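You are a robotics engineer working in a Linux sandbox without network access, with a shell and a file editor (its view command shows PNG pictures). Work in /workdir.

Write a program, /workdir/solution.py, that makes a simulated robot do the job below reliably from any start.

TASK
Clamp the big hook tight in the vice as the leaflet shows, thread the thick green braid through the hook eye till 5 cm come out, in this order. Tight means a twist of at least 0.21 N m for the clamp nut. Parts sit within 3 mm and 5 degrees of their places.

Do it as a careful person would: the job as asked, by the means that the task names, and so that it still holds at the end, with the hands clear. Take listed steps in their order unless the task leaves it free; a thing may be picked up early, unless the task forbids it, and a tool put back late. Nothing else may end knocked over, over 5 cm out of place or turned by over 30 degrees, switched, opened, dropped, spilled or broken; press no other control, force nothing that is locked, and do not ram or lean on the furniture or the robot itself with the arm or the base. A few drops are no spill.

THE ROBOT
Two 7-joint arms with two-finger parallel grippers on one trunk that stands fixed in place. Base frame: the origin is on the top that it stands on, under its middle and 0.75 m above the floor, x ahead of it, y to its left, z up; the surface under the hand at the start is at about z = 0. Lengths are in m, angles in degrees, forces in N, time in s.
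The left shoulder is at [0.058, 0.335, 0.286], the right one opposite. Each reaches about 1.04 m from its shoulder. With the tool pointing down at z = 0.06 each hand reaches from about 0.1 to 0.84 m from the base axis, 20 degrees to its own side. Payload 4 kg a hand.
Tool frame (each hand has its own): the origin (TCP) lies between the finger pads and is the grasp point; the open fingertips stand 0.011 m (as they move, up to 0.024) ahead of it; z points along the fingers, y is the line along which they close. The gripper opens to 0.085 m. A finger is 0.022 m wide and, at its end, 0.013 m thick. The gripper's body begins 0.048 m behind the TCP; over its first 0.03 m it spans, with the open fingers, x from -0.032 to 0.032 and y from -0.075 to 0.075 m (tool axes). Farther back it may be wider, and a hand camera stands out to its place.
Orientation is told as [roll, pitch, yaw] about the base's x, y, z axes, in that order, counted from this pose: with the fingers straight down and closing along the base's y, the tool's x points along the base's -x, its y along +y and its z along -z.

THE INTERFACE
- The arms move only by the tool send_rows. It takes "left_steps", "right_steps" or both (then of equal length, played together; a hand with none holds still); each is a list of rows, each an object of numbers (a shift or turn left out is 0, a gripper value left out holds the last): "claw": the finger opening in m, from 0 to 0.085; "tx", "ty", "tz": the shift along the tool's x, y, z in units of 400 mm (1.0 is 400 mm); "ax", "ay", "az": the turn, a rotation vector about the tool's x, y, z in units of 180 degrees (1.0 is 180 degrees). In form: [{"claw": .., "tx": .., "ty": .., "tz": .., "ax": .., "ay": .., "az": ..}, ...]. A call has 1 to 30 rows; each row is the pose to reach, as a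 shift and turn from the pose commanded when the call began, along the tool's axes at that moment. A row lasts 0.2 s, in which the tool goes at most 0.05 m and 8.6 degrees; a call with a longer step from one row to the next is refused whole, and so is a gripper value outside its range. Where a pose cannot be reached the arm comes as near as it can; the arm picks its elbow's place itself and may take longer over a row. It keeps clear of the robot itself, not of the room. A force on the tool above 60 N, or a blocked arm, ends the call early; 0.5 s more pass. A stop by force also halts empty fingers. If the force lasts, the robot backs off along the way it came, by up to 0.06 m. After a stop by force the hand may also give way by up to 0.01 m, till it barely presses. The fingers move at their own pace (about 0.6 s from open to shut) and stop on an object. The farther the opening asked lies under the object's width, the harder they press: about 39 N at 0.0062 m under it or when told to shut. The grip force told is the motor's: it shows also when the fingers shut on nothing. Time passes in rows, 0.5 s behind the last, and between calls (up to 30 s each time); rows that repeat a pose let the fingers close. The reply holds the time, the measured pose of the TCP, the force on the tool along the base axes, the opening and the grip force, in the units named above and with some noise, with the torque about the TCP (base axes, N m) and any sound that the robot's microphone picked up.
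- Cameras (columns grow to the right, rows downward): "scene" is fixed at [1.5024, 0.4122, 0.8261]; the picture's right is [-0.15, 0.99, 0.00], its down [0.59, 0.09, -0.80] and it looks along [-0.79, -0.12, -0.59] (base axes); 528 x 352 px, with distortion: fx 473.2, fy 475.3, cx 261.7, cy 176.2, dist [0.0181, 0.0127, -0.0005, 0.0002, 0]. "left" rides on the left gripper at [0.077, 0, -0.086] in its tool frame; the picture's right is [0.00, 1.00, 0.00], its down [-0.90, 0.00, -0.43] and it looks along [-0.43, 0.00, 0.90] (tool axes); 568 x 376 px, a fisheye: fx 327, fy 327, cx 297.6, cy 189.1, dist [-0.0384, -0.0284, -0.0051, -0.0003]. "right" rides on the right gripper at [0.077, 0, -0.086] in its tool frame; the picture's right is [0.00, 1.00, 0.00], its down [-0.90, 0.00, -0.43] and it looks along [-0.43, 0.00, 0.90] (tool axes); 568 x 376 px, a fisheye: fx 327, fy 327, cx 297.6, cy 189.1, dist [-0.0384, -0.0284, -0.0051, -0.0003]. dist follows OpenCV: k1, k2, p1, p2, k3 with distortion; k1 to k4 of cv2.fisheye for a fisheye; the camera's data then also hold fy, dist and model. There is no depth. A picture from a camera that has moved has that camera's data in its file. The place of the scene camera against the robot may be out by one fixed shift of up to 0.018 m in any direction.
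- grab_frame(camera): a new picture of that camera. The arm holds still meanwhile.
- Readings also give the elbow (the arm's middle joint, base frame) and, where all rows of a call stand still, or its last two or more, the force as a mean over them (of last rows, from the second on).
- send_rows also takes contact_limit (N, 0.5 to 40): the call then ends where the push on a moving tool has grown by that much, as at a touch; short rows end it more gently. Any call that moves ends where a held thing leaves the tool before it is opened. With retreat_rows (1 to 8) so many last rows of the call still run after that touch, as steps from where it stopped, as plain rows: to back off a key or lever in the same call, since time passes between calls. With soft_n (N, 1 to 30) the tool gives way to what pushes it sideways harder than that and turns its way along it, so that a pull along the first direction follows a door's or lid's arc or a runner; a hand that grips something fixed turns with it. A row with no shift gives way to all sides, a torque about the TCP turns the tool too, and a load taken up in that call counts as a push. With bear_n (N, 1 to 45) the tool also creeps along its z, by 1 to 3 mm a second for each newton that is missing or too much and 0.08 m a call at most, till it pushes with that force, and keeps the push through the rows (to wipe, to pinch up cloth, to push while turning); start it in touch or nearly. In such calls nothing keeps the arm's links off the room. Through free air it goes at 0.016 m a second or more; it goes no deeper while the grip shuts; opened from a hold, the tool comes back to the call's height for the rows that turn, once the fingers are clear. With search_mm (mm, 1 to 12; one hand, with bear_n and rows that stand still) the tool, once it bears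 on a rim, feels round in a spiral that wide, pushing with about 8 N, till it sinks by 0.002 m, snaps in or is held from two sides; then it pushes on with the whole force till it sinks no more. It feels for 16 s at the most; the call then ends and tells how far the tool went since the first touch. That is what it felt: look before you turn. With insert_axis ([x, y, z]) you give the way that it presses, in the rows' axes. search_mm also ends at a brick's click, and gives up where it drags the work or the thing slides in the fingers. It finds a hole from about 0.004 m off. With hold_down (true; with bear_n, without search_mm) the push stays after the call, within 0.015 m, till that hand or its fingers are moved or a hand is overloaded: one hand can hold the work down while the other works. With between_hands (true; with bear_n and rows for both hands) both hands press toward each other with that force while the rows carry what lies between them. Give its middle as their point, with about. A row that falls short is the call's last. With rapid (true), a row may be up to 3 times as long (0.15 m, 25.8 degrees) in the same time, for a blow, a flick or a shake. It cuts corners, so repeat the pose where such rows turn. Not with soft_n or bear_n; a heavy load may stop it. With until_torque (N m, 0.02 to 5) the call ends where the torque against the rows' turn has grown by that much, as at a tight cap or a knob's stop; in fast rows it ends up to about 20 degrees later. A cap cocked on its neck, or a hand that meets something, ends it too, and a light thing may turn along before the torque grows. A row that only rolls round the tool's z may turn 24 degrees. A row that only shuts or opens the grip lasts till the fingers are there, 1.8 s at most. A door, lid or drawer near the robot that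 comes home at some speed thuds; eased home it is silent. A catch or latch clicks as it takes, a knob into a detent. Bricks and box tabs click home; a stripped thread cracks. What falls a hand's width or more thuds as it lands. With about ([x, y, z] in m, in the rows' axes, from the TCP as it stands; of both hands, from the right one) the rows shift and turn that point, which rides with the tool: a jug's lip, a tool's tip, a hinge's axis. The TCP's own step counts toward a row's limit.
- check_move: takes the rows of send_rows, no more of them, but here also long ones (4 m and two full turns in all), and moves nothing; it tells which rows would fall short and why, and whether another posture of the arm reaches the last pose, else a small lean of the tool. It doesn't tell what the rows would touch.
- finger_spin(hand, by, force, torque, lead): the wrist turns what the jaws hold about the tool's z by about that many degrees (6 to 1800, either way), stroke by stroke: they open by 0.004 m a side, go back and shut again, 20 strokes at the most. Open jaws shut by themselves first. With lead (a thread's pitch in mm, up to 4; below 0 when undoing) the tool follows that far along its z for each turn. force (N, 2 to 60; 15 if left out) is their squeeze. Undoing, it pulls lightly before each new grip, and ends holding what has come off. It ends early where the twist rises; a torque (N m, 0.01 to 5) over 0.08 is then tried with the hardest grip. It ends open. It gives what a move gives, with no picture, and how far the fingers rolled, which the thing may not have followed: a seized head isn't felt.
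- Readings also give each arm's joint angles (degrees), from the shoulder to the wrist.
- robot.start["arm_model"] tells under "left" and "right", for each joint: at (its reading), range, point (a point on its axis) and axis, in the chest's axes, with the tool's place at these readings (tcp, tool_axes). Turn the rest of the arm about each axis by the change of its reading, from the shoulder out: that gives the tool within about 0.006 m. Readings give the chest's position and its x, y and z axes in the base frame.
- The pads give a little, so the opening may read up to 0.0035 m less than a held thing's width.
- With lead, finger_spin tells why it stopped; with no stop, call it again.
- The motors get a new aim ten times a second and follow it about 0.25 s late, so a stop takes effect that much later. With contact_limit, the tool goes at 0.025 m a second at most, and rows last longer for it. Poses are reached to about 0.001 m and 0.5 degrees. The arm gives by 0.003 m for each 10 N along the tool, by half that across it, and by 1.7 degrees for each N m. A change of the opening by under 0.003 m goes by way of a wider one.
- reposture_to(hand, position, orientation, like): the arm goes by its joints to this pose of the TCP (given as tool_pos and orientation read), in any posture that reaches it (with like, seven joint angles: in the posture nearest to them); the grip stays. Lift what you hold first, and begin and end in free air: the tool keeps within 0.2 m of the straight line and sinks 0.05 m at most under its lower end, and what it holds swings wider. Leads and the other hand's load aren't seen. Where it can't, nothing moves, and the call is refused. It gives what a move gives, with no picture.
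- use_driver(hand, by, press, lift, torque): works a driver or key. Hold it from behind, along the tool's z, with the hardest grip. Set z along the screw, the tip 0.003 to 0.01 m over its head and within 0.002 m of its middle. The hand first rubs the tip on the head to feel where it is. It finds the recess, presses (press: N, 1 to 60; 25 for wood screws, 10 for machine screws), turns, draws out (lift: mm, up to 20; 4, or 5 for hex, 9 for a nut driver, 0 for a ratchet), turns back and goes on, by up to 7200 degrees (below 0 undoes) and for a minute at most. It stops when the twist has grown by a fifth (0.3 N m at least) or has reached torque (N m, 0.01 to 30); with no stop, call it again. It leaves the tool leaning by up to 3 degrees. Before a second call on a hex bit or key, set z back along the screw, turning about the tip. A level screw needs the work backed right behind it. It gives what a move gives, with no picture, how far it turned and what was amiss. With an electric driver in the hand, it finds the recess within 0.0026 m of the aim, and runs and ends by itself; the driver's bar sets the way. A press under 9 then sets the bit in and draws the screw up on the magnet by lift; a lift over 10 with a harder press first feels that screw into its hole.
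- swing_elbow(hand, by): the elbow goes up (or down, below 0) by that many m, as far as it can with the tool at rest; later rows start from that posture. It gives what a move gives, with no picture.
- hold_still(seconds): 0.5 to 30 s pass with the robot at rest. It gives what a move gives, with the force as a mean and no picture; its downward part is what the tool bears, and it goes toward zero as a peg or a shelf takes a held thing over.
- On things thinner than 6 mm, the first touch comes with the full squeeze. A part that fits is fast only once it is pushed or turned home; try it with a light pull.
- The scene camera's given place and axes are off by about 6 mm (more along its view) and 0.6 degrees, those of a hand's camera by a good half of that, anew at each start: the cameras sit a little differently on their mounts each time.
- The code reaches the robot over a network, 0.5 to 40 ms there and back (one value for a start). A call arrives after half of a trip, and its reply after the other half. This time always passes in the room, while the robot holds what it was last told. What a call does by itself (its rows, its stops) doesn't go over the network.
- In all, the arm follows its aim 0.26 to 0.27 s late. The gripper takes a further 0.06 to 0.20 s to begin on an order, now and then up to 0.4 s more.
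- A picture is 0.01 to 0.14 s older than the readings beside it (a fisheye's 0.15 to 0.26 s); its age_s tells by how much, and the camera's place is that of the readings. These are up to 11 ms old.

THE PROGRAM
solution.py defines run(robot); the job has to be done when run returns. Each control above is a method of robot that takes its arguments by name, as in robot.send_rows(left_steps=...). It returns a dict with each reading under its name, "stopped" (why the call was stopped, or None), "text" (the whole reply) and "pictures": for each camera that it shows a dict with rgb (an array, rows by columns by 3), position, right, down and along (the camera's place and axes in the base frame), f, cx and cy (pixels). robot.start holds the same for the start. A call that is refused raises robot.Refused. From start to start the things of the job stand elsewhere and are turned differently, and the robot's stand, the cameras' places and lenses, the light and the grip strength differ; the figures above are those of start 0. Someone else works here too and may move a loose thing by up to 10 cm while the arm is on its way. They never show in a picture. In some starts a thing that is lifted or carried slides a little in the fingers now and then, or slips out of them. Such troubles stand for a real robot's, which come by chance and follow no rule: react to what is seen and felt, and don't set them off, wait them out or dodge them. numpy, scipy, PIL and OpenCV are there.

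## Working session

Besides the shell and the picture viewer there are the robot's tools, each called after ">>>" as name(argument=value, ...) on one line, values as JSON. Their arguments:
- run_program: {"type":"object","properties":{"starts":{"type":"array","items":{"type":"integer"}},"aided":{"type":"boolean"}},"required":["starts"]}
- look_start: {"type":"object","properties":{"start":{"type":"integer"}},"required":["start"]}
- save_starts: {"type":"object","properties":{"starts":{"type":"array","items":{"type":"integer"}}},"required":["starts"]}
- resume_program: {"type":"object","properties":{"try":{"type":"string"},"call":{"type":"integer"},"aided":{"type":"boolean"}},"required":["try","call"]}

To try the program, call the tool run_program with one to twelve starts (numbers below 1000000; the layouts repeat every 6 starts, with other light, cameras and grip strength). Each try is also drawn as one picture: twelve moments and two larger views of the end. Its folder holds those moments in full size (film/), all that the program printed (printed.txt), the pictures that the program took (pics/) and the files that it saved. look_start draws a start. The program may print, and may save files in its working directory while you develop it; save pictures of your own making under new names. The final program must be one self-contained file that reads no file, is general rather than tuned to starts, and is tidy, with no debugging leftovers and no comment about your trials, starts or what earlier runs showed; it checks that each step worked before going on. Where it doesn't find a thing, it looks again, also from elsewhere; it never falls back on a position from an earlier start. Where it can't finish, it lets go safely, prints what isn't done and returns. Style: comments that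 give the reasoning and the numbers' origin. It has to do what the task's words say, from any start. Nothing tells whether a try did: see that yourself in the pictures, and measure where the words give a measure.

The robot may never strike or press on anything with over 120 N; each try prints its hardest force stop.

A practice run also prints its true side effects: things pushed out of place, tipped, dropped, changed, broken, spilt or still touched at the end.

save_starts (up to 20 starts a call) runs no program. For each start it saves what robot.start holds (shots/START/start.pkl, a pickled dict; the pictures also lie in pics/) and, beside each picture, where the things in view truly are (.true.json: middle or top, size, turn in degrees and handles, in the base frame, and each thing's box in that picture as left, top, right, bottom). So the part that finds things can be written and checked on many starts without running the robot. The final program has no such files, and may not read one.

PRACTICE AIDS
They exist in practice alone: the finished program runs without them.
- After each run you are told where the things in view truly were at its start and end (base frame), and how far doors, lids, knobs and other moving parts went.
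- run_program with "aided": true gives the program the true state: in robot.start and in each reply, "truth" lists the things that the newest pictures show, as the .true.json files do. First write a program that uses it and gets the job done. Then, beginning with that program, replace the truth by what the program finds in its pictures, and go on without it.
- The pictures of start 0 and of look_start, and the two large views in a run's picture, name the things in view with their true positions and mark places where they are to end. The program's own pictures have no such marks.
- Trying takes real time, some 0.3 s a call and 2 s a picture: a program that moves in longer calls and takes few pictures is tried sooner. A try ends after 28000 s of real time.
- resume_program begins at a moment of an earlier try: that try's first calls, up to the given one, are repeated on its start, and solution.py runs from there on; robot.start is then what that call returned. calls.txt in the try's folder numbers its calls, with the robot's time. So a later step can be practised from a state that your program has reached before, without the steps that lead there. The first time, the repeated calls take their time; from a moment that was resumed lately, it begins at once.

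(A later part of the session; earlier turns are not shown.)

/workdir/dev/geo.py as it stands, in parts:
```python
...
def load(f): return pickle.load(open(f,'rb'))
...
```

```bash
cd /workdir && cat parts/e_hand.py parts/f_job.py dev/hooks.py
```

```text
# ---------------------------------------------------------------- the hands

WIDE = 0.085
CLEAR = 0.17        # at this TCP height fingers and load pass 30 mm over the nut on the vice


def straight(start, goal, step, extra_turns):
    """Poses a row apart from start to goal, with so many more full turns about the tool's z."""
    change = start.rot.T @ goal.rot
    swing_axis, swing = np.cross(Z, change[:, 2]), angle_between(Z, change[:, 2])
    roll = bearing((turn(swing_axis, -swing) @ change)[:, 0]) + 360 * extra_turns
    count = int(max(np.linalg.norm(goal.pos - start.pos) / step, np.hypot(swing, roll) / 8)) + 1
    return [Pose(start.pos + part * (goal.pos - start.pos),
                 start.rot @ turn(swing_axis, part * swing) @ turn(Z, part * roll))
            for part in np.arange(1, count + 1) / count]


def finger_gap(tool, opening, points):
    """The least distance from these points to the fingers and the space between them."""
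    half = np.array([11 * MM, opening / 2 + 13 * MM, 20 * MM])
    beyond = np.abs(tool.inverse()(points) - (TIP - half[2]) * Z) - half
    return np.linalg.norm(np.maximum(beyond, 0), axis=1).min()


class Hand:
    """One arm with its gripper and its camera."""

    def __init__(self, robot, side, readings):
        """readings is shared by both hands and always holds the newest reply."""
        self.robot, self.side, self.readings = robot, side, readings
        self.model = robot.start["arm_model"][side]
        self.chest = Pose(readings["chest position"], np.transpose(readings["chest axes"]))
        self.shoulder = self.chest(self.model["point"][1])
        self.mount = self.pose.inverse() @ told_camera(robot.start["pictures"][side])

    def reading(self, name):
        return np.array(self.readings[f"{self.side}_{name}"])

    @property
    def pose(self):
        rot = Rotation.from_euler("xyz", self.reading("orientation"), degrees=True).as_matrix()
        return Pose(self.reading("tool_pos"), rot @ FINGERS_DOWN)

    def call(self, control, **arguments):
        self.readings.update(getattr(self.robot, control)(**arguments))
        return self.readings["stopped"]

    def rows(self, rows, **options):
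        return self.call("send_rows", **{self.side + "_steps": rows}, **options)

    def grip(self, opening):
        self.rows([{"claw": float(opening)}])
        return float(self.reading("width"))

    def look(self):
        self.call("hold_still", seconds=0.6)        # the arm and the picture each lag by 0.26 s
        return View(self.robot.grab_frame(camera=self.side)["pictures"][self.side], self.pose, self.mount)

    def looking_at(self, point, rot, distance, upward=0.0):
        """The tool's pose that shows a point so many degrees above the picture's middle."""
        return holding(self.mount(turn(X, upward) @ Z * distance), point, rot)

    def facing_within_reach(self, point, heading):
        """Fingers down at a point, leaning outward only as far as the arm's length demands.

        The wrist lies 0.31 m behind the TCP and gets 0.735 m from the shoulder.
        """
        outward = np.sign(np.cos(np.radians(heading - bearing(point - self.shoulder))))
        for lean in range(0, 40, 3):
            rot = facing(heading, outward * lean)
            if np.linalg.norm(np.r_[point[:2], CLEAR] - 0.333 * rot[:, 2] - self.shoulder) < 0.725:
                return rot
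        raise Trouble("it lies out of reach")

    def joints_after(self, joints, path):
        """Where the joints stand after a path, by the arm's model."""
        for goal in path:
            for _ in range(3):
                link, axes, points = self.chest, [], []
                for axis, point, angle in zip(self.model["axis"], self.model["point"], joints - self.model["at"]):
                    axes.append(link.rot @ axis)
                    points.append(link(point))
                    link = link @ holding(np.array(point), np.array(point), turn(axis, angle))
                tool = link @ Pose(self.model["tcp"], np.transpose(self.model["tool_axes"]))
                miss = np.r_[goal.pos - tool.pos, Rotation.from_matrix(goal.rot @ tool.rot.T).as_rotvec()]
                slopes = np.hstack([np.cross(axes, tool.pos - np.array(points)), axes]).T
                joints = joints + np.degrees(slopes.T @ np.linalg.solve(slopes @ slopes.T + 1e-4 * np.eye(6), miss))
        return joints

    def plan(self, goals, step):
        """Straight legs through the goals, each rolling the way that the wrist has room for."""
        path, joints = [self.pose], self.reading("joint angles")
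        for goal in goals:
            options = []
            for extra_turns in (0, -1, 1):
                leg = straight(path[-1], goal, step, extra_turns)
                after = self.joints_after(joints, leg)
                options.append((abs(after[6]), extra_turns, leg, after))
                if abs(after[6]) < 168:             # the last joint ends at 175
                    break
            _, _, leg, joints = min(options)
            path += leg
        return path

    def move(self, *goals, opening=None, step=0.035, touch=None):
        """Go through the goals.  With touch (N), stop at a contact and tell whether there was one."""
        path = self.plan(goals, step)
        # Rows count from the call's first pose; 20 of them turn by less than half a turn.
        for first in range(0, len(path) - 1, 20):
            rows = []
            for pose in path[first + 1:first + 21]:
                change = path[first].inverse() @ pose
                numbers = np.r_[change.pos / 0.4, Rotation.from_matrix(change.rot).as_rotvec() / np.pi]
                rows.append(dict(zip(("tx", "ty", "tz", "ax", "ay", "az"), numbers.tolist())))
                if opening is not None:
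                    rows[-1]["claw"] = float(opening)
            stopped = self.rows(rows, **({"contact_limit": touch} if touch else {}))
            if stopped and touch:
                return True
            if stopped:
                raise Trouble(stopped)
        return False

    def travel(self, goal, opening=None, step=0.035):
        """Up, over and down."""
        here = self.pose
        self.move(here.shifted(max(CLEAR - here.pos[2], 0) * Z), goal.shifted(max(CLEAR - goal.pos[2], 0) * Z),
                  goal, opening=opening, step=step)

    def settle(self, goal):
        """Take out what is left of a move's error; the joints' play would overshoot a full step."""
        for _ in range(3):
            here = self.pose
            if np.linalg.norm(goal.pos - here.pos) < 0.4 * MM:
                return
            self.move(Pose(here.pos + 0.7 * (goal.pos - here.pos), goal.rot))
        if np.linalg.norm(goal.pos - self.pose.pos) > 2 * MM:
            raise Trouble(f"the {self.side} hand does not get to its place")

    def rise(self, by, opening=None):
        self.move(self.pose.shifted(by * Z), opening=opening, step=0.02)


# ---------------------------------------------------------------- the job

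RIGHT_REST = Pose([0.40, -0.25, 0.33], facing(120))
LEFT_REST = Pose([0.60, 0.40, 0.30], facing(-95))
# Places to look from, as x, y and heading.  The high ones pass over all that stands on the table.
HIGH_LOOKS = ((0.55, 0.42, 160), (0.60, 0.25, 70), (0.55, 0.10, 0), (0.55, 0.58, -90))
LOW_LOOKS = ((0.62, 0.33, -135), (0.66, 0.38, 0), (0.60, 0.18, -45), (0.62, 0.50, 45), (0.58, 0.28, 90))
# Heading, lean and distance of the pictures that calibrate a camera: all round the vice, as far
# as a wrist turns, and from two distances, without which a shift along the view would not show.
ROUND_THE_VICE = ((130, 20, 0.26), (85, 0, 0.21), (45, 25, 0.21), (0, -10, 0.21),
                  (-45, -25, 0.21), (-45, 10, 0.21), (-95, -25, 0.26))
HOVER = 0.045       # from this far above its grasp a part is in full view
TRIES = 5
TORQUE = 0.3        # 0.21 N m are asked; the margin is three times the reading's noise
PITCH = 1.25        # mm, of the M8 stud


class Job:
    def __init__(self, robot):
        readings = dict(robot.start)
        self.left, self.right = Hand(robot, "left", readings), Hand(robot, "right", readings)
        self.vice = self.eye = None

    # ------------------------------------------------------------ finding the way about

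    def get_bearings(self):
        """Find the vice, and on it how each camera sits."""
        for hand in (self.right, self.left):
            hand.rise(max(0.32 - hand.pose.pos[2], 0))
        self.right.move(RIGHT_REST)
        for x, y, heading in HIGH_LOOKS:
            self.left.move(Pose([x, y, 0.33], facing(heading)))
            self.vice = find_vice([self.left.look()])
            if self.vice:
                break
        else:
            raise Trouble("the vice is not to be seen")
        # Both hands come and go on the vice's open side, away from the leaflet behind it.
        self.left.move(Pose(self.vice([0.16, -0.02, 0.32]), facing(110)))
        self.vice = self.calibrate(self.left)
        self.left.move(LEFT_REST)
        self.right.move(Pose(self.vice([-0.08, -0.13, 0.28]), facing(120)))
        self.calibrate(self.right)
        self.right.move(Pose(self.vice([-0.12, -0.24, 0.28]), facing(-45)), RIGHT_REST)

    def calibrate(self, hand):
        """Correct the hand's camera mount; returns the vice's frame as that camera sees it."""
        views = []
        for attempt in range(2):
            for heading, lean, distance in ROUND_THE_VICE[::-1 if attempt else 1]:
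                hand.move(hand.looking_at(self.vice(0.08 * Z), facing(heading + 15 * attempt, lean), distance))
                views.append(hand.look())
            mount, agreeing = find_mount(views, hand.mount)
            for view in views:
                view.camera = view.tool @ mount
            vice, _, _ = fit_shape(views, base_shape, self.vice, (14, 14, 0), (0, 0, 5))
            vice, share, depth = fit_shape(views, base_shape, vice, (3, 3, 0), (0, 0, 2), depth=4)
            if agreeing > 200 and share > 0.5:
                hand.mount = mount.shifted(depth * mount.rot[:, 2])
                return vice
        raise Trouble(f"the {hand.side} camera's pictures of the vice do not agree")

    def survey(self):
        """Pairs of pictures of the table, 6 cm apart, from one place after the other."""
        for x, y, heading in LOW_LOOKS:
            pose = Pose([x, y, 0.21], facing(heading))
            self.left.travel(pose @ Pose(-0.03 * Y), opening=WIDE)
            first = self.left.look()
            self.left.move(pose @ Pose(0.03 * Y))
            yield first, self.left.look()

    def search(self, part):
        """Where a part lies.  Its print on the leaflet does not fit both pictures at one place."""
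        for views in self.survey():
            for guess in part.guesses(views[0]):
                pose, share = part.fit_lying(views, guess)
                if share > 0.5 and -0.006 < pose.pos[2] < 0.035:
                    return pose, views
        raise Trouble(f"the {part.name} is not to be found")

    # ------------------------------------------------------------ hook, disc and nut

    def holds(self, part):
        return abs(self.left.reading("width") - part.width) < 3 * MM and self.left.reading("grasp_force") > 5

    def pick(self, part, pose):
        """Take a part; returns its pose in the tool's frame, or None if it was not got."""
        hand = self.left
        grasp, pose = part.grasp(pose, hand)
        hand.travel(grasp.shifted(HOVER * Z), opening=part.opening)
        # It may have been moved meanwhile, so this picture alone counts.
        pose, share = part.fit_lying([hand.look()], pose)
        if share < 0.5:
            return None
        grasp, pose = part.grasp(pose, hand)
        hand.move(grasp.shifted(0.03 * Z))
        hand.settle(grasp.shifted(0.03 * Z))
        if not hand.move(grasp, step=0.005, touch=6) or hand.pose.pos[2] < grasp.pos[2] + 2 * MM:
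            hand.grip(0)
            if self.holds(part):
                return hand.pose.inverse() @ pose
            hand.grip(part.opening)
        hand.rise(HOVER)
        return None

    def put(self, part, held):
        """Lower the held part onto its seat; tells whether it got there."""
        hand, seat = self.left, self.vice @ part.seat
        over = seat.shifted((part.entry + 6 * MM) * Z)
        hand.travel(over.shifted(0.01 * Z) @ held.inverse(), step=0.025)
        for _ in range(TRIES):
            # The part may have slid in the fingers on the way, or on the try before.
            view = hand.look()
            pose, share = part.fit_held(view, view.tool @ held)
            if share > 0.35:
                held = view.tool.inverse() @ pose
            hand.move(over @ held.inverse(), step=0.01)
            hand.settle(over @ held.inverse())
            goal = seat.shifted(-5 * MM * Z) @ held.inverse()
            for _ in range(3):
                free = hand.reading("contact_force")
                hand.move(goal, step=0.003, touch=4)
                if not self.holds(part):
                    return False
                if hand.pose.pos[2] < goal.pos[2] + 8 * MM:
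                    return True
                # A chamfer pushes the part the way it has to go: follow, by the arm's give and more.
                push = (hand.reading("contact_force") - free) * [1, 1, 0]
                goal = goal.shifted(0.6 * MM * unit(push))
                hand.move(hand.pose.shifted(0.6 * MM * unit(push) + 2 * MM * Z))
            hand.move(over.shifted(0.01 * Z) @ held.inverse(), step=0.01)
        return False

    def let_go(self, part):
        self.left.grip(part.width + 0.016)
        self.left.rise(0.05)

    def inspect(self, part):
        """The part's pose at the vice from above and from the side, or None if it is not there."""
        views = [self.left.look()]
        self.left.move(self.left.looking_at(self.vice([0.03, -0.01, 0.085]), self.vice.rot @ facing(-90, -25), 0.2),
                       opening=WIDE)
        views.append(self.left.look())
        pose, share = part.fit_seated(views, self.vice @ part.seat)
        return pose if share > 0.4 else None

    def mount_part(self, part):
        pose = None
        for _ in range(TRIES):
            pose = pose or self.search(part)[0]
            held = self.pick(part, pose)
            pose = None
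            if not held:
                continue
            try:
                placed = self.put(part, held)
            except Trouble:
                if self.holds(part):
                    raise
                placed = False
            if not placed and self.holds(part):
                raise Trouble(f"the {part.name} does not go onto the vice")
            self.let_go(part)
            pose = self.inspect(part)
            if pose:
                off = (self.vice @ part.seat).inverse() @ pose
                # The task allows 3 mm and 5 degrees.
                if np.linalg.norm(off.pos) < 2.7 * MM and max(abs(off.yaw), angle_between(off.rot[:, 2], Z)) < 4:
                    return
        raise Trouble(f"the {part.name} is not in its place")

    def tighten(self):
        hand = self.left
        nut = (self.vice @ NUT.seat).shifted(4 * MM * Z)
        grasp = holding(NUT.reach * Z, nut.pos, self.vice.rot @ facing(-45))
        hand.travel(grasp.shifted(0.025 * Z), opening=0.05)
        hand.settle(grasp.shifted(0.025 * Z))
        hand.move(grasp, step=0.005, touch=6)
        hand.settle(grasp)
        for _ in range(5):
            if hand.call("finger_spin", hand=hand.side, by=1080, force=15, torque=TORQUE, lead=PITCH):
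                break
        hand.grip(0)
        start = hand.pose
        hand.rows([{"az": float(a) / 180} for a in np.arange(1, 21) * 1.0], until_torque=TORQUE)
        hand.call("hold_still", seconds=0.6)
        self.let_go(NUT)
        self.inspect(NUT)

    # ------------------------------------------------------------ the braid

    def find_eye(self):
        """The eye's frame, with the vice's axes: the braid goes through it toward -y."""
        guess = self.vice @ HOOK.seat @ Pose(EYE)
        views = []
        for heading, lean in ((-90, -25), (0, 0), (-60, -25)):
            self.left.move(self.left.looking_at(guess.pos, self.vice.rot @ facing(heading, lean), 0.175), opening=WIDE)
            views.append(self.left.look())
            pose, share, _ = fit_shape(views, about(EYE, eye_shape), guess, (4, 4, 3), (0, 3, 3))
            if len(views) > 1 and share > 0.4:
                self.eye = Pose(pose.pos, self.vice.rot)
                return
        raise Trouble("the hook's eye is not to be seen")

    def search_braid(self):
        """The last 4 cm of an end of the braid, tip first; a raised end rather than a flat one."""
        for first, second in self.survey():
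            ends, others = [], braid_ends(second)
            for line in braid_ends(first):
                for other in others:
                    tip, gap = meeting(first, line[0], second, other[0])
                    if gap < 2 * MM and -0.01 < tip[2] < 0.035:
                        a, b = (along(view.at_height(pixels, tip[2]), np.arange(0, 0.041, 0.005))
                                for view, pixels in ((first, line), (second, other)))
                        if length(a) > 0.035 and np.abs(a - b).max() < 4 * MM:
                            ends.append(a)
            if ends:
                return max(ends, key=lambda end: end[0, 2])
        raise Trouble("no end of the braid is to be found")

    def pick_braid(self, end):
        hand = self.left

        def grasp_of(end):
            # 35 mm from the tip the fingers fit between the two rests.
            place, heading = end[7], bearing(end[5] - end[8])
            return holding(TIP * Z, place - 9.5 * MM * Z, hand.facing_within_reach(place, heading))

        before = None
        for shift in (0.025 * Y, 0 * Y):
            hand.travel(grasp_of(end).shifted(HOVER * Z) @ Pose(shift), opening=0.012) if before is None else \
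                hand.move(grasp_of(end).shifted(HOVER * Z))
            view = hand.look()
            lines = [line for line in braid_ends(view) if np.linalg.norm(line[0] - view.project(end[0])) < 20]
            if not lines:
                return False
            line = max(lines, key=length)
            if before:
                tip, gap = meeting(view, line[0], *before)
                end = along(view.at_height(line, REST_TOP if tip[2] > 0.016 else tip[2]), np.arange(0, 0.041, 0.005))
            before = view, line[0]
        grasp = grasp_of(end)
        hand.move(grasp.shifted(0.02 * Z))
        hand.settle(grasp.shifted(0.02 * Z))
        hand.move(grasp, step=0.005, touch=4)
        hand.grip(0)
        hand.rise(0.05)
        return True

    def measure_stub(self):
        """The stretch of braid that stands out of the left fingers, tip first, in the tool's frame."""
        show = holding(OUTLET, self.vice([0.19, 0.02, 0.15]), self.vice.rot @ turn(Z, 45) @ FEEDING)
        self.left.travel(show, step=0.025)
        watch = self.right.looking_at(show(OUTLET + 0.012 * X), self.vice.rot @ facing(55, 65), 0.14, upward=20)
        away = watch @ Pose(-0.1 * Z)
        self.right.move(away.shifted(0.05 * Z), watch, opening=0.016)
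        top, side = self.left.look(), self.right.look()
        self.right.move(away.shifted(0.05 * Z))
        stubs, others = [], braid_ends(side)
        for line in braid_ends(top):
            for other in others:
                tip, gap = meeting(top, line[0], side, other[0])
                out = top.tool.inverse()(tip) - OUTLET
                if gap < 2 * MM and out[0] > 6 * MM and np.linalg.norm(out) < 0.05:
                    fine = along(other, np.arange(0, length(other), 0.5))
                    points, gaps = meeting(top, line[1:, None], side, fine[None])
                    rows, best = np.arange(len(points)), gaps.argmin(axis=1)
                    stub = np.vstack([tip, points[rows, best][gaps[rows, best] < 0.3 * MM]])
                    stubs.append((gap, top.tool.inverse()(stub)))
        return min(stubs, key=lambda s: s[0])[1] if stubs else None

    def feed(self, stub):
        """Push the stub through the eye; returns it in the base frame."""
        hand = self.left
        steel = self.eye(np.vstack([hook_line(0.07), ring_line()]) - EYE)
        ahead = unit(stub[0] - along(stub, 14 * MM))
        rot = self.eye.rot @ FEEDING
        askew = bearing(self.eye.rot.T @ rot @ ahead) + 90
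        rot = turn(Z, np.clip(askew, -20, 20) - askew) @ rot
        # Each point of the stub in turn comes to the eye's middle, while the fingers have room.
        start = holding(stub[0] + 8 * MM * ahead, self.eye.pos, rot)
        poses = [holding(point, self.eye.pos, rot) for point in along(stub, np.arange(0, length(stub), MM))]
        poses = [pose for pose in poses if finger_gap(pose, 0, steel) > 3.5 * MM]
        hand.move(start.shifted(0.015 * self.eye.rot[:, 1] + 0.04 * Z), step=0.025)
        hand.move(start, step=0.015)
        hand.settle(start)
        hand.look()
        hand.move(*poses[::-1][::3][::-1], touch=3)
        hand.look()
        return hand.pose(stub)

    def hand_over(self, stub):
        hand, out = self.right, -self.eye.rot[:, 1]
        steel = self.eye(np.vstack([hook_line(0.07), ring_line()]) - EYE)
        rot = self.eye.rot @ DRAWING
        for depth in np.arange(20, 3, -1) * MM:
            pinch = holding(INLET, along(stub, depth), rot)
            pinch = pinch @ Pose(pinch.inverse()(along(stub, depth / 2)) * Y)
            if finger_gap(pinch, 0.016, steel) > 3.5 * MM and (along(stub, depth) - self.eye.pos) @ out > 0:
                break
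        ready = pinch.shifted(0.03 * out)
        hand.move(ready.shifted(0.08 * out + 0.1 * Z), ready.shifted(0.04 * out + 0.02 * Z), ready)
        hand.settle(ready)
        hand.look()
        hand.move(pinch, step=0.005, touch=3)
        hand.settle(pinch)
        self.left.look()
        hand.grip(0)
        self.left.look()
        hand.move(hand.pose.shifted(2 * MM * out), step=0.0005, touch=2)
        hand.look()
        self.left.look()
        self.left.grip(0.016)
        self.left.move(self.left.pose @ Pose(-0.04 * Z), step=0.02)
        self.left.look()
        # Draw out, then bring the end down before letting go.
        span = 0.068
        hand.move(holding(INLET, self.eye([0, -span * 0.94, -span * 0.34]), rot), step=0.01)
        self.left.look()
        hand.move(holding(INLET, self.eye([0, -0.034, -0.056]), self.eye.rot @ facing(-90, -32)), step=0.01)
        self.left.look()
        hand.grip(0.016)
        hand.move(hand.pose.shifted(0.03 * out + 0.005 * Z), hand.pose.shifted(0.08 * out + 0.1 * Z), step=0.02)
        self.left.look()
        hand.move(hand.looking_at(self.eye(-0.025 * Z), self.eye.rot @ facing(-110, -40), 0.17), opening=WIDE)
        hand.look()
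        hand.move(hand.looking_at(self.eye(-0.025 * Z), self.eye.rot @ facing(-140, -40), 0.17), opening=WIDE)
        hand.look()
        hand.move(hand.pose.shifted(0.1 * out + 0.1 * Z))
        self.left.rise(0.08)

    def thread(self):
        self.find_eye()
        for _ in range(TRIES):
            if self.pick_braid(self.search_braid()):
                break
        stub = self.measure_stub()
        if stub is None:
            raise Trouble("no stub")
        self.hand_over(self.feed(stub))


# The hands' axes at the eye, in the vice's frame.  The left one leans so that the stub, which
# droops, stands level; the right one comes from the side with its camera below.
FEEDING = turn(Y, 10) @ facing(-90, 20)
DRAWING = turn(Z, -10) @ turn(Y, -20) @ facing(-90, -60)
OUTLET = np.array([11 * MM, 0, 14.5 * MM])      # where the braid leaves the left fingers
INLET = np.array([-6 * MM, 0, TIP])             # where it enters the right ones


def run(robot):
    job = Job(robot)
    job.get_bearings()
    for part in (HOOK, DISC, NUT):
        job.mount_part(part)
    job.tighten()
    job.thread()


# ======== development hooks (not part of the final program)
import pickle, traceback, sys, time
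np.set_printoptions(precision=2, suppress=True, linewidth=220)
LOG = open('log.txt', 'w'); STATE = {'n': 0, 'truth': {}, 'job': None}
def log(*a): print(*a, file=LOG); LOG.flush()
def caller():
    f = sys._getframe(2); names = []
    while f:
        if isinstance(f.f_locals.get('self'), Job) and not f.f_code.co_name.startswith('w'): names.append(f.f_code.co_name)
        f = f.f_back
    return names[0] if names else '?'
def vf(p):
    j = STATE['job']
    return (j.vice.inverse()(p) if j and j.vice else np.array(p)) * 1e3
_call = Hand.call
def wcall(self, control, **k):
    s = _call(self, control, **k); r = self.readings; STATE['calls'] = STATE.get('calls', 0) + 1
    if control != 'hold_still' or caller() in ('tighten',):
        log('  #%d' % STATE['calls'], caller(), self.side[0], control[:6], r['clock'], vf(self.pose.pos), self.reading('orientation'), 'F', self.reading('contact_force'), 'T', self.reading('wrist_torque'), 'w', self.reading('width'), self.reading('grasp_force'), 'q7', self.reading('joint angles')[6], (s or '')[:110], r['text'][r['text'].find('sound'):][:60] if 'sound' in r['text'] else '')
    return s
Hand.call = wcall
def wlook(self):
    self.call("hold_still", seconds=0.6)
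    rep = self.robot.grab_frame(camera=self.side); pic = dict(rep["pictures"][self.side]); STATE['calls'] += 1
    v = View(pic, self.pose, self.mount); STATE['n'] += 1; v.name = '%02d%s_%s' % (STATE['n'], self.side[0], caller())
    pic.update(p=v.tool.pos, R=v.tool.rot, truth=rep.get('truth'), mount=(self.mount.pos, self.mount.rot), width=self.reading('width'))
    j = STATE['job']; pic['vice'] = j.vice and (j.vice.pos, j.vice.rot); pic['eye'] = j.eye and (j.eye.pos, j.eye.rot)
    pickle.dump(pic, open(v.name + '.pkl', 'wb')); v.truth = {t['name']: t for t in rep.get('truth') or []}; STATE['truth'] = v.truth
    b = v.truth.get('thick green braid')
    log(' pic', v.name, '#%d' % STATE['calls'], 'F', self.reading('contact_force'), *([((np.array(b['corners'][:-1]) - j.eye.pos) @ j.eye.rot * 1e3).round(1).tolist()] if b and j.eye else []))
    return v
Hand.look = wlook
def true_pose(part):
    t = STATE['truth'].get(part.name)
    if not t: return None
    return holding(np.array([0.0323, -0.0005, 0]) if part is HOOK else part.height / 2 * Z, np.array(t['centre']), turn(Z, t['yaw'])), t['tilt']
for cls in (Round, Hook):
    for name in ('fit_lying', 'fit_held', 'fit_seated'):
        def wrap(f, name):
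            def w(self, views, guess):
                p, sh = f(self, views, guess); t = true_pose(self); d = guess.inverse() @ p
                log(' FIT', name, self.name, 'share %.2f' % sh, 'at', vf(p.pos), 'moved', d.pos * 1e3, 'tilt %.1f' % angle_between(p.rot[:, 2], Z), 'yaw %.1f' % p.yaw, *(('err', (p.pos - t[0].pos) * 1e3, 'true tilt', t[1]) if t else ()))
                return p, sh
            return w
        setattr(cls, name, wrap(getattr(cls, name), name))
_fm = find_mount
def find_mount(views, told):
    m, n = _fm(views, told); log(' MOUNT', n, told.inverse()(m.pos) * 1e3); return m, n
def brief(r):
    if isinstance(r, Pose): return 'Pose%s yaw %.1f' % (r.pos * 1e3, r.yaw)
    if isinstance(r, np.ndarray) and r.ndim == 2: return 'line %s .. %s len %.1f' % (r[0] * 1e3, r[-1] * 1e3, length(r) * 1e3)
    if isinstance(r, tuple): return brief(r[0])
    return str(r)[:60]
for name in [n for n in vars(Job) if not n.startswith('_') and n not in ('survey', 'holds') and callable(getattr(Job, n))]:
    def wrap(f, name):
        def w(self, *a, **k):
            STATE['job'] = self
            try: r = f(self, *a, **k)
            except Exception as e: log('STEP', name, 'RAISED', repr(e)[:150]); raise
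            log('STEP', name, getattr(a[0], 'name', '') if a else '', '->', brief(r), '#%d' % STATE.get('calls', 0)); return r
        return w
    setattr(Job, name, wrap(getattr(Job, name), name))
_run = run
def run(robot):
    try: _run(robot)
    except Exception: traceback.print_exc(limit=-3); traceback.print_exc(file=LOG)
    j = STATE['job']; LOG.flush()
    pickle.dump({'mounts': [(h.mount.pos, h.mount.rot) for h in (j.left, j.right)], 'vice': j.vice and (j.vice.pos, j.vice.rot), 'model': robot.start.get('arm_model')}, open('state.pkl', 'wb'))
```

```bash
cd /workdir && cat dev/off.py dev/mont.py; ls runs | tail -20; ls runs/014_start20; cat runs/014_start20/log.txt | cut -c1-260 | tail -120
```

```text
import sys,pickle,time,glob,os
exec(''.join(open(f'/workdir/parts/{n}.py').read() for n in('a_head','b_vision','c_find','d_braid','e_hand','f_job')))
np.set_printoptions(precision=2,suppress=True,linewidth=200)
def V(run,n,mount=None):
    f=glob.glob(f'/workdir/runs/{run}/{n}*.pkl')[0]; p=pickle.load(open(f,'rb')); tool=Pose(p['p'],p['R'])
    mount=mount or (Pose(*p['mount']) if 'mount' in p else tool.inverse()@told_camera(p)); v=View(p,tool,mount); v.mount=mount; v.truth=p['truth']; v.name=run[4:]+' '+os.path.basename(f)[:-4]
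    v.vice=p.get('vice') and Pose(*p['vice']); v.eye=p.get('eye') and Pose(*p['eye']); return v
def VS(run,key): return [V(run,os.path.basename(f)[:-4]) for f in sorted(glob.glob(f'/workdir/runs/{run}/*{key}*.pkl'),key=lambda f:int(os.path.basename(f).split('_')[0][:-1]))]
def TR(v,name):
    for t in v.truth or []:
        if t['name']==name: return t
def overlay(v,shape,pose,sc=3,pad=25,size=None):
    P,N,C=shape(pose.inverse()(v.camera.pos)); return marks(v,pose(P),sc,pad,size)
def marks(v,P,sc=3,pad=25,size=None):
    px=v.project(P); px=px[v.sees(px)]
    if not len(px): return np.zeros((10,10,3),np.uint8)
    a=np.maximum(px.min(0)-pad,0).astype(int); b=(px.max(0)+pad).astype(int)
    im=v.rgb[a[1]:b[1],a[0]:b[0],::-1]
    if size: sc=size/max(im.shape[:2])
    im=cv2.resize(np.ascontiguousarray(im),None,fx=sc,fy=sc,interpolation=cv2.INTER_CUBIC)
    for q in (px-a+0.5)*sc-0.5: cv2.circle(im,tuple(np.rint(q).astype(int).tolist()),1,(255,0,255),-1)
    cv2.putText(im,getattr(v,'name',''),(2,12),0,0.45,(0,255,255),1)
    return im
def plain(v,sc=1):
    im=cv2.resize(v.rgb[:,:,::-1].copy(),None,fx=sc,fy=sc,interpolation=cv2.INTER_AREA); cv2.putText(im,v.name,(2,12),0,0.45,(0,255,255),1); return im
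def draw(v,lines=None):
    im=plain(v); im[braid_strength(v)>0]=(0,255,255)
    for l in (braid_ends(v) if lines is None else lines):
        cv2.polylines(im,[np.rint(l).astype(np.int32)],False,(0,0,255),1); cv2.circle(im,tuple(np.rint(l[0]).astype(int).tolist()),5,(255,0,255),1)
    return im
def sheet(ims,cols,out='/workdir/v/a.png'):
    h=max(i.shape[0] for i in ims); w=max(i.shape[1] for i in ims)
    ims=[cv2.copyMakeBorder(i,0,h-i.shape[0],0,w-i.shape[1],0) for i in ims]
    while len(ims)%cols: ims.append(np.zeros_like(ims[0]))
    cv2.imwrite(out,np.vstack([np.hstack(ims[i:i+cols]) for i in range(0,len(ims),cols)]))
import sys,pickle,cv2,numpy as np,os
# usage: mont.py out scale cols files...
out,sc,cols=sys.argv[1],float(sys.argv[2]),int(sys.argv[3])
ims=[]
for f in sys.argv[4:]:
    crop=None
    if ':' in f: f,c=f.split(':'); crop=[int(x) for x in c.split(',')]
    im=pickle.load(open(f,'rb'))['rgb'][:,:,::-1] if f.endswith('.pkl') else cv2.imread(f)
    if crop: im=im[crop[1]:crop[3],crop[0]:crop[2]]
    im=cv2.resize(np.ascontiguousarray(im),None,fx=sc,fy=sc,interpolation=cv2.INTER_CUBIC if sc>=1 else cv2.INTER_AREA)
    cv2.putText(im,os.path.basename(f),(4,14),0,0.5,(0,255,255),1)
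    ims.append(im)
h=max(i.shape[0] for i in ims); w=max(i.shape[1] for i in ims)
ims=[cv2.copyMakeBorder(i,0,h-i.shape[0],0,w-i.shape[1],0) for i in ims]
while len(ims)%cols: ims.append(np.zeros_like(ims[0]))
cv2.imwrite(out,np.vstack([np.hstack(ims[i:i+cols]) for i in range(0,len(ims),cols)]))
008_start3
008_start4
008_start5
009_start0
009_start6
010_start0
011_start1
012_start1
013_start12
013_start13
013_start14
013_start15
013_start16
013_start17
013_start18
013_start19
014_start20
014_start21
014_start22
014_start23
01l_get_bearings.pkl
02l_calibrate.pkl
03l_calibrate.pkl
04l_calibrate.pkl
05l_calibrate.pkl
06l_calibrate.pkl
07l_calibrate.pkl
08l_calibrate.pkl
09r_calibrate.pkl
10r_calibrate.pkl
11r_calibrate.pkl
12r_calibrate.pkl
13r_calibrate.pkl
14r_calibrate.pkl
15r_calibrate.pkl
16l_survey.pkl
17l_survey.pkl
18l_pick.pkl
19l_put.pkl
20l_inspect.pkl
21l_inspect.pkl
22l_survey.pkl
23l_survey.pkl
24l_pick.pkl
25l_put.pkl
26l_inspect.pkl
27l_inspect.pkl
28l_survey.pkl
29l_survey.pkl
30l_pick.pkl
31l_put.pkl
32l_inspect.pkl
33l_inspect.pkl
34l_inspect.pkl
35l_inspect.pkl
36l_find_eye.pkl
37l_find_eye.pkl
38l_survey.pkl
39l_survey.pkl
40l_pick_braid.pkl
41l_pick_braid.pkl
42l_measure_stub.pkl
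43r_measure_stub.pkl
44l_feed.pkl
45l_feed.pkl
46r_hand_over.pkl
47l_hand_over.pkl
48l_hand_over.pkl
49r_hand_over.pkl
50l_hand_over.pkl
51l_hand_over.pkl
52l_hand_over.pkl
53l_hand_over.pkl
54l_hand_over.pkl
55r_hand_over.pkl
56r_hand_over.pkl
calls.txt
film
film.png
log.txt
pics
printed.txt
solution.py
state.pkl
 [121.86  85.39 -68.33]
 [126.79  50.74 -68.33]
 [360.85  64.06 -57.33]]
  #173 survey l send_r 400.0 [230.79  48.76 209.9 ] [ 0.1  0.1 45. ] F [-0.4  0.5  0.6] T [ 0.01 -0.01  0.01] w 0.085 0.2 q7 119.9  
 pic 39l_survey #175 F [-0.1  0.   0. ] [[360.85  64.06 -57.33]
 [121.86  85.39 -68.33]
 [126.79  50.74 -68.33]
 [360.85  64.06 -57.33]]
STEP search_braid  -> line [743.98 489.11  25.39] .. [716.   460.56  25.39] len 40.0 #175
  #176 pick_braid l send_r 406.6 [368.02  24.58 176.9 ] [   0.1    0.  -167.3] F [-0.9 -0.2  0.3] T [-0.01  0.03  0.03] w 0.0122 0.0 q7 -4.0  
  #177 pick_braid l send_r 408.7 [397.44  19.19  85.7 ] [   0.1    0.  -136.4] F [0.  0.5 0.1] T [ 0.01 -0.02 -0.01] w 0.0122 0.2 q7 -32.0  
 pic 40l_pick_braid #179 F [-0.1  0.7  0.3] [[360.85  64.06 -57.33]
 [121.86  85.39 -68.33]
 [126.79  50.74 -68.33]
 [360.85  64.06 -57.33]]
  #180 pick_braid l send_r 410.9 [397.31  44.22  86.6 ] [  -0.2    0.3 -135.9] F [-0.5  0.3  0. ] T [ 0.01  0.   -0.03] w 0.0122 0.0 q7 -30.8  
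 pic 41l_pick_braid #182 F [ 0.4 -0.7 -0.6] [[360.85  64.06 -57.33]
 [121.86  85.39 -68.33]
 [126.79  50.74 -68.33]
 [360.85  64.06 -57.33]]
  #183 pick_braid l send_r 413.0 [402.12  45.35  54.8 ] [   0.1   -0.1 -136. ] F [-0.4  0.4  0.1] T [-0.02 -0.02  0.  ] w 0.0122 0.1 q7 -30.1  
  #184 pick_braid l send_r 413.7 [402.96  45.07  54.6 ] [   0.1   -0.1 -135.4] F [ 0.1 -0.3  0. ] T [ 0.   -0.01 -0.03] w 0.0122 0.0 q7 -30.6  
  #185 pick_braid l send_r 414.5 [401.97  45.63  55.9 ] [   0.1    0.  -135.5] F [-0.6  0.3 -0.2] T [ 0.    0.01 -0.01] w 0.0122 0.1 q7 -30.5  
  #186 pick_braid l send_r 415.2 [402.33  44.29  54.9 ] [   0.1   -0.1 -135.5] F [ 0.3 -0.1 -0.2] T [-0.03 -0.01  0.  ] w 0.0122 0.0 q7 -30.7  
  #187 pick_braid l send_r 416.5 [401.13  45.49  35.1 ] [  -0.3    0.2 -136. ] F [ 0.6 -0.2 -0.2] T [-0.01  0.03  0.01] w 0.0122 0.0 q7 -30.3  
  #188 pick_braid l send_r 417.5 [401.13  45.49  35.2 ] [  -0.3    0.2 -136. ] F [0.1 0.6 0.3] T [-0.02  0.01 -0.02] w 0.0 28.4 q7 -30.3  
  #189 pick_braid l send_r 418.6 [400.7   45.92  84.3 ] [  -0.3    0.3 -136. ] F [-0.1  0.1  0. ] T [ 0.02 -0.02  0.  ] w 0.0 28.4 q7 -30.4  
STEP pick_braid  -> True #189
  #190 measure_stub l send_r 422.0 [181.63  31.03 161.9 ] [  10.9   19.4 -176.2] F [0.  0.9 0.2] T [ 0.01 -0.04  0.01] w 0.0 29.0 q7 5.8  
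  #191 measure_stub r send_r 426.2 [154.79 -48.64 119.  ] [ -0.2  65.  -80. ] F [-0.3 -0.7  0.6] T [-0.07  0.    0.01] w 0.0159 0.0 q7 115.1  
 pic 42l_measure_stub #193 F [0.3 0.1 0.2] [[234.29  98.77 -68.33]
 [ 96.39  55.7   56.67]
 [134.55  21.74  70.67]
 [234.29  98.77 -68.33]]
 pic 43r_measure_stub #195 F [ 0.1 -0.1  0.5] [[234.29  98.77 -68.33]
 [ 96.39  55.7   56.67]
 [134.55  21.74  70.67]
 [234.29  98.77 -68.33]]
  #196 measure_stub r send_r 429.8 [ 104.2  -122.94  213.2 ] [ -0.2  64.9 -80.2] F [ 0.   0.6 -1.5] T [-0.02 -0.03 -0.02] w 0.0159 0.1 q7 112.2  
STEP measure_stub  -> line [33.41 -2.95 25.59] .. [11.7  -0.02 15.13] len 24.9 #196
  #197 feed l send_r 431.9 [ 75.43  42.54 131.4 ] [ 10.4  19.8 138.7] F [ 0.3 -0.3  0.3] T [0.02 0.02 0.03] w 0.0 28.8 q7 42.7  
  #198 feed l send_r 433.1 [74.08 28.9  93.2 ] [ 10.8  19.8 138.8] F [-0.4 -0.8 -0.6] T [0.04 0.01 0.01] w 0.0 28.5 q7 41.7  
  #199 feed l send_r 433.8 [74.01 28.97 93.5 ] [ 10.7  19.8 138.8] F [-0.9 -0.2 -0.5] T [0.06 0.02 0.03] w 0.0 28.6 q7 41.7  
  #200 feed l send_r 434.5 [74.93 29.04 94.5 ] [ 10.3  19.5 138.2] F [0.3 0.1 0.3] T [ 0.02 -0.01  0.  ] w 0.0 28.4 q7 41.6  
  #201 feed l send_r 435.2 [74.79 29.32 93.4 ] [ 10.7  19.8 138.8] F [0.4 0.4 1.1] T [-0.04  0.03 -0.01] w 0.0 28.9 q7 41.8  
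 pic 44l_feed #203 F [ 0.6  0.1 -0.5] [[234.29  98.77 -68.33]
 [ -7.55  60.7  -44.33]
 [ -1.22   7.67   1.67]
 [234.29  98.77 -68.33]]
  #204 feed l send_r 438.5 [77.46  3.3  86.7 ] [ 10.7  19.8 138.8] F [-0.3 -0.6 -0.2] T [ 0.    0.02 -0.02] w 0.0 28.7 q7 39.7  
 pic 45l_feed #206 F [0.5 0.3 1.1] [[234.29  98.77 -68.33]
 [ -3.32  40.9  -52.33]
 [  1.6  -17.79  -5.33]
 [234.29  98.77 -68.33]]
STEP feed  -> line [551.28 181.36  73.94] .. [532.54 196.53  76.77] len 24.9 #206
  #207 hand_over r send_r 444.4 [  68.41 -147.67  156.  ] [-36.7 -54.3 156.1] F [-0.6  0.5 -0.7] T [ 0.09  0.01 -0.04] w 0.0159 0.0 q7 -42.7  
  #208 hand_over r send_r 445.9 [ 69.08 -81.41  81.3 ] [-36.7 -54.2 156.2] F [-0.4 -0.6 -0.3] T [0.04 0.   0.02] w 0.0159 0.1 q7 -32.6  
  #209 hand_over r send_r 446.6 [ 71.06 -80.42  83.3 ] [-36.3 -54.6 155.8] F [ 0.3  0.3 -0.1] T [ 0.01 -0.01  0.03] w 0.0159 0.1 q7 -33.7  
 pic 46r_hand_over #211 F [-0.1  0.3  0.3] [[234.29  98.77 -68.33]
 [ -3.32  40.9  -52.33]
 [  1.6  -17.79  -5.33]
 [234.29  98.77 -68.33]]
  #212 hand_over r send_r 449.7 [ 72.63 -49.73  83.5 ] [-35.6 -54.5 155.3] F [0.1 0.9 0.4] T [-0.01 -0.01  0.02] w 0.0159 0.1 q7 -33.0  
  #213 hand_over r send_r 450.4 [ 71.35 -50.02  83.8 ] [-35.6 -54.5 155.3] F [ 0.4 -0.2 -0.7] T [-0.01  0.03  0.  ] w 0.0159 0.0 q7 -32.7  
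  #214 hand_over r send_r 451.1 [ 71.43 -50.09  83.8 ] [-36.8 -54.3 156.2] F [ 0.1  0.1 -0.8] T [0.02 0.   0.  ] w 0.0159 0.0 q7 -31.6  
  #215 hand_over r send_r 451.9 [ 71.07 -50.16  82.8 ] [-35.6 -54.5 155.3] F [-0.6  0.  -1. ] T [ 0.01 -0.02 -0.02] w 0.0159 0.1 q7 -32.6  
 pic 47l_hand_over #217 F [-0.2 -0.1  0.4] [[234.29  98.77 -68.33]
 [ -3.32  40.9  -52.33]
 [  1.6  -17.79  -5.33]
 [234.29  98.77 -68.33]]
  #218 hand_over r send_r 453.9 [ 71.21 -50.3   82.7 ] [-35.6 -54.5 155.3] F [-0.6  0.8  0.1] T [-0.03  0.02 -0.02] w 0.0 29.9 q7 -32.6  
 pic 48l_hand_over #220 F [-0.4  0.  -0.2] [[234.29  98.77 -68.33]
 [ -3.32  40.9  -52.33]
 [  1.6  -17.79  -5.33]
 [234.29  98.77 -68.33]]
  #221 hand_over r send_r 456.8 [ 72.27 -51.36  82.6 ] [-35.6 -54.5 155.3] F [-1.1  1.3  0. ] T [ 0.   -0.02  0.  ] w 0.0 29.3 q7 -32.9 stopped in row 4 (right hand): the force on the tool changed by as much as was asked; the commanded pose now l 
 pic 49r_hand_over #223 F [-0.6  1.   0. ] [[234.29  98.77 -68.33]
 [ -1.91  42.32 -54.33]
 [  2.31 -18.5   -5.33]
 [234.29  98.77 -68.33]]
 pic 50l_hand_over #225 F [-0.4  0.   0.9] [[234.29  98.77 -68.33]
 [ -1.91  42.32 -54.33]
 [  2.31 -18.5   -5.33]
 [234.29  98.77 -68.33]]
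  #226 hand_over l send_r 459.9 [77.46  2.45 86.8 ] [ 10.7  19.8 138.8] F [0.1 0.6 0.8] T [-0.04 -0.03  0.  ] w 0.016 0.1 q7 39.7  
  #227 hand_over l send_r 460.9 [ 83.9   15.81 124.7 ] [ 10.6  19.9 138.8] F [-0.9  0.1  0.8] T [-0.01  0.04 -0.01] w 0.016 0.0 q7 40.9  
 pic 51l_hand_over #229 F [0.  0.  0.2] [[234.29  98.77 -68.33]
 [  0.21  37.37 -63.33]
 [  2.31 -18.5   -5.33]
 [234.29  98.77 -68.33]]
  #230 hand_over r send_r 463.8 [  68.   -105.66   61.8 ] [-36.5 -54.7 156.1] F [0.4 0.  0. ] T [ 0.    0.04 -0.01] w 0.0 29.9 q7 -33.7  
 pic 52l_hand_over #232 F [-0.6 -0.5  0.5] [[235.    98.06 -68.33]
 [ -2.64 -16.37  -9.33]
 [ -1.96 -73.65 -26.33]
 [235.    98.06 -68.33]]
  #233 hand_over r send_r 466.5 [ 76.22 -71.02  39.3 ] [  0.3 -31.5 134.8] F [-0.6 -0.7 -0.7] T [ 0.03 -0.03  0.  ] w 0.0 29.4 q7 -72.8  
 pic 53l_hand_over #235 F [-0.4  0.4 -0.9] [[235.    98.06 -68.33]
 [ -4.05  -7.89 -16.33]
 [  0.88 -43.95 -54.33]
 [235.    98.06 -68.33]]
  #236 hand_over r send_r 468.8 [ 76.36 -70.6   39.7 ] [  0.2 -31.7 134.9] F [ 0.7  0.2 -0.3] T [ 0.02 -0.03  0.02] w 0.0158 0.0 q7 -72.7  
  #237 hand_over r send_r 470.0 [ 75.72 -92.44  43.2 ] [ -0.1 -31.6 135. ] F [-0.8 -0.9 -0.5] T [ 0.01 -0.01  0.01] w 0.0158 0.1 q7 -76.5  
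 pic 54l_hand_over #239 F [-0.6  0.4  0.4] [[235.    98.06 -68.33]
 [ -7.59  -8.59 -21.33]
 [  0.18 -33.34 -67.33]
 [235.    98.06 -68.33]]
  #240 hand_over r send_r 472.8 [ 61.66 -58.14 108.1 ] [ -0.2 -39.9 115. ] F [-0.6  0.1 -0.3] T [0.05 0.   0.  ] w 0.0849 0.1 q7 -68.4  
 pic 55r_hand_over #242 F [-0.1  0.5 -0.2] [[235.    98.06 -68.33]
 [ -7.59  -8.59 -21.33]
 [  0.18 -33.34 -67.33]
 [235.    98.06 -68.33]]
  #243 hand_over r send_r 475.2 [ 43.85 -50.5  108.4 ] [  0.  -40.4  85. ] F [ 2.6 -3.2  1.8] T [0.   0.15 0.2 ] w 0.0851 0.0 q7 -70.0  
 pic 56r_hand_over #245 F [ 2.2 -1.8  2.8] [[235.    98.06 -68.33]
 [ -7.59  -8.59 -21.33]
 [  0.18 -33.34 -67.33]
 [235.    98.06 -68.33]]
  #246 hand_over r send_r 477.9 [  45.57 -144.61  206.  ] [  0.1 -40.3  85.2] F [ 0.2  0.2 -0.3] T [ 0.08 -0.02 -0.01] w 0.0848 0.2 q7 -81.5  
  #247 hand_over l send_r 479.4 [ 83.76  16.09 203.4 ] [ 10.6  19.8 138.8] F [-0.1  0.  -0.7] T [0.02 0.01 0.02] w 0.016 0.1 q7 40.1  
STEP hand_over  -> None #247
STEP thread  -> None #247
```

View /workdir/start0/pics/000_scene.png

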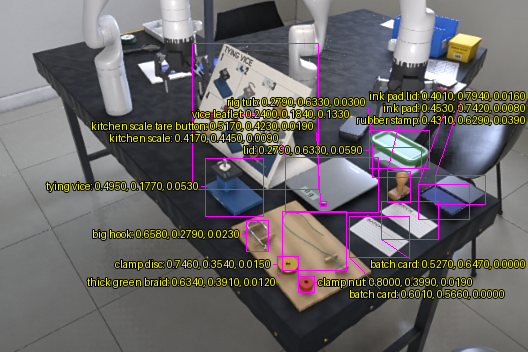

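View /workdir/runs/014_start20/film.png

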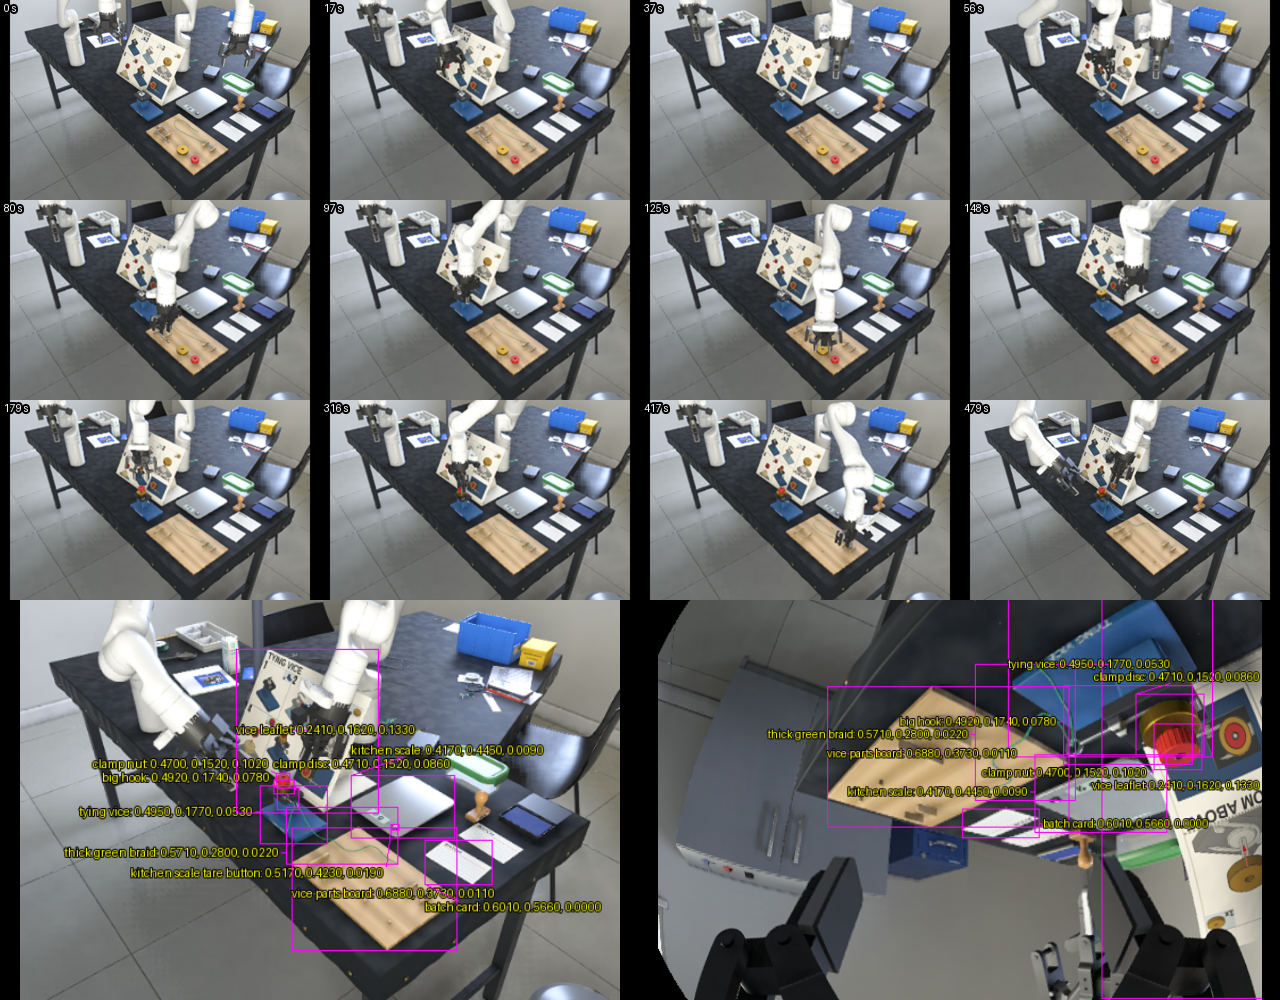

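```bash
cd /workdir && ls v | head -50; ls runs; cat runs/014_start20/printed.txt | head; python - <<'E'
import pickle
p=pickle.load(open('runs/014_start20/54l_hand_over.pkl','rb'))
for t in p['truth']: print(t)
E
```

```text
a.png
b.png
c.png
scenes_a.png
scenes_b.png
002_start0
003_start0
004_start0
005_start0
006_start0
007_start0
008_start0
008_start1
008_start2
008_start3
008_start4
008_start5
009_start0
009_start6
010_start0
011_start1
012_start1
013_start12
013_start13
013_start14
013_start15
013_start16
013_start17
013_start18
013_start19
014_start20
014_start21
014_start22
014_start23
{'name': 'big hook', 'centre': [0.492, 0.174, 0.078], 'size': [0.107, 0.044, 0.018], 'yaw': 45.0, 'tilt': 0, 'foot_top_z': [0.069, 0.087]}
{'name': 'clamp disc', 'centre': [0.471, 0.152, 0.086], 'size': [0.048, 0.048, 0.012], 'yaw': 42.0, 'tilt': 0, 'foot_top_z': [0.08, 0.092]}
{'name': 'clamp nut', 'centre': [0.47, 0.152, 0.102], 'size': [0.032, 0.032, 0.019], 'yaw': -25.0, 'tilt': 0, 'foot_top_z': [0.092, 0.111]}
{'name': 'thick green braid', 'centre': [0.571, 0.28, 0.022], 'corners': [[0.634, 0.428, 0.01], [0.538, 0.181, 0.057], [0.561, 0.169, 0.011], [0.634, 0.428, 0.01]], 'top_z': 0.075}
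{'name': 'hook eye', 'top': [0.537, 0.193, 0.078], 'size': [0.01, 0.01], 'yaw': 45.0}
{'name': 'tying vice', 'centre': [0.495, 0.177, 0.053], 'size': [0.15, 0.095, 0.106], 'yaw': 45.0, 'tilt': 0, 'foot_top_z': [0.0, 0.106]}
{'name': 'kitchen scale tare button', 'centre': [0.517, 0.423, 0.019], 'handles': [[0.517, 0.423, 0.021]], 'moves': 'slides', 'axis': [0.0, 0.0, -1.0], 'now': -0.0, 'shut_open': [0.0, 0.002]}
{'name': 'vice parts board', 'centre': [0.688, 0.373, 0.011], 'size': [0.3, 0.2, 0.021], 'yaw': 45.0, 'tilt': 0, 'foot_top_z': [0.0, 0.021]}
{'name': 'kitchen scale', 'centre': [0.417, 0.445, 0.009], 'size': [0.17, 0.22, 0.018], 'yaw': 45.0, 'tilt': 0, 'foot_top_z': [0.0, 0.018]}
{'name': 'vice leaflet', 'centre': [0.241, 0.162, 0.133], 'size': [0.42, 0.193, 0.265], 'yaw': 46.0, 'tilt': 0, 'foot_top_z': [0.0, 0.265]}
{'name': 'batch card', 'centre': [0.601, 0.566, 0.0], 'size': [0.127, 0.076, 0.0], 'yaw': 49.0, 'tilt': 0, 'foot_top_z': [0.0, 0.0]}
{'name': 'rubber stamp', 'centre': [0.431, 0.629, 0.039], 'size': [0.062, 0.032, 0.078], 'yaw': 135.0, 'tilt': 0, 'foot_top_z': [0.0, 0.078], 'handles': [[0.431, 0.629, 0.061]]}
{'name': 'batch card', 'centre': [0.527, 0.647, 0.0], 'size': [0.127, 0.076, 0.0], 'yaw': 45.0, 'tilt': 0, 'foot_top_z': [0.0, 0.0]}
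```

```bash
cd /workdir && ls runs/002_start0 runs/002_start0/pics runs/003_start0 runs/003_start0/pics | head -80
```

```text
runs/002_start0:
board0.pkl
braid0.pkl
calls.txt
disc0.pkl
film
film.png
hook0.pkl
hook1.pkl
hook2.pkl
leaf.pkl
leaf0.pkl
leaf1.pkl
leaf2.pkl
leaf3.pkl
leaf4.pkl
leaf5.pkl
pics
printed.txt
solution.py
vice0.pkl
vice1.pkl
vice2.pkl
vice3.pkl
vice4.pkl

runs/002_start0/pics:
000_left.json
000_left.png
000_right.json
000_right.png
000_scene.json
000_scene.png
004_right.json
004_right.png
005_right.json
005_right.png
007_right.json
007_right.png
009_right.json
009_right.png
012_right.json
012_right.png
014_right.json
014_right.png
016_right.json
016_right.png
018_right.json
018_right.png
022_right.json
022_right.png
024_right.json
024_right.png
028_right.json
028_right.png
030_right.json
030_right.png
032_right.json
032_right.png
037_left.json
037_left.png
040_left.json
040_left.png
042_left.json
042_left.png
045_left.json
045_left.png
047_left.json
047_left.png
049_left.json
049_left.png

runs/003_start0:
board0.pkl
braid0.pkl
braid1.pkl
braid2.pkl
calls.txt
disc0.pkl
disc1.pkl
```

```bash
cd /workdir && python dev/mont.py v/a.png 1.2 2 runs/002_start0/leaf.pkl runs/002_start0/leaf[0-4].pkl && echo ok
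```

```text
ok
```

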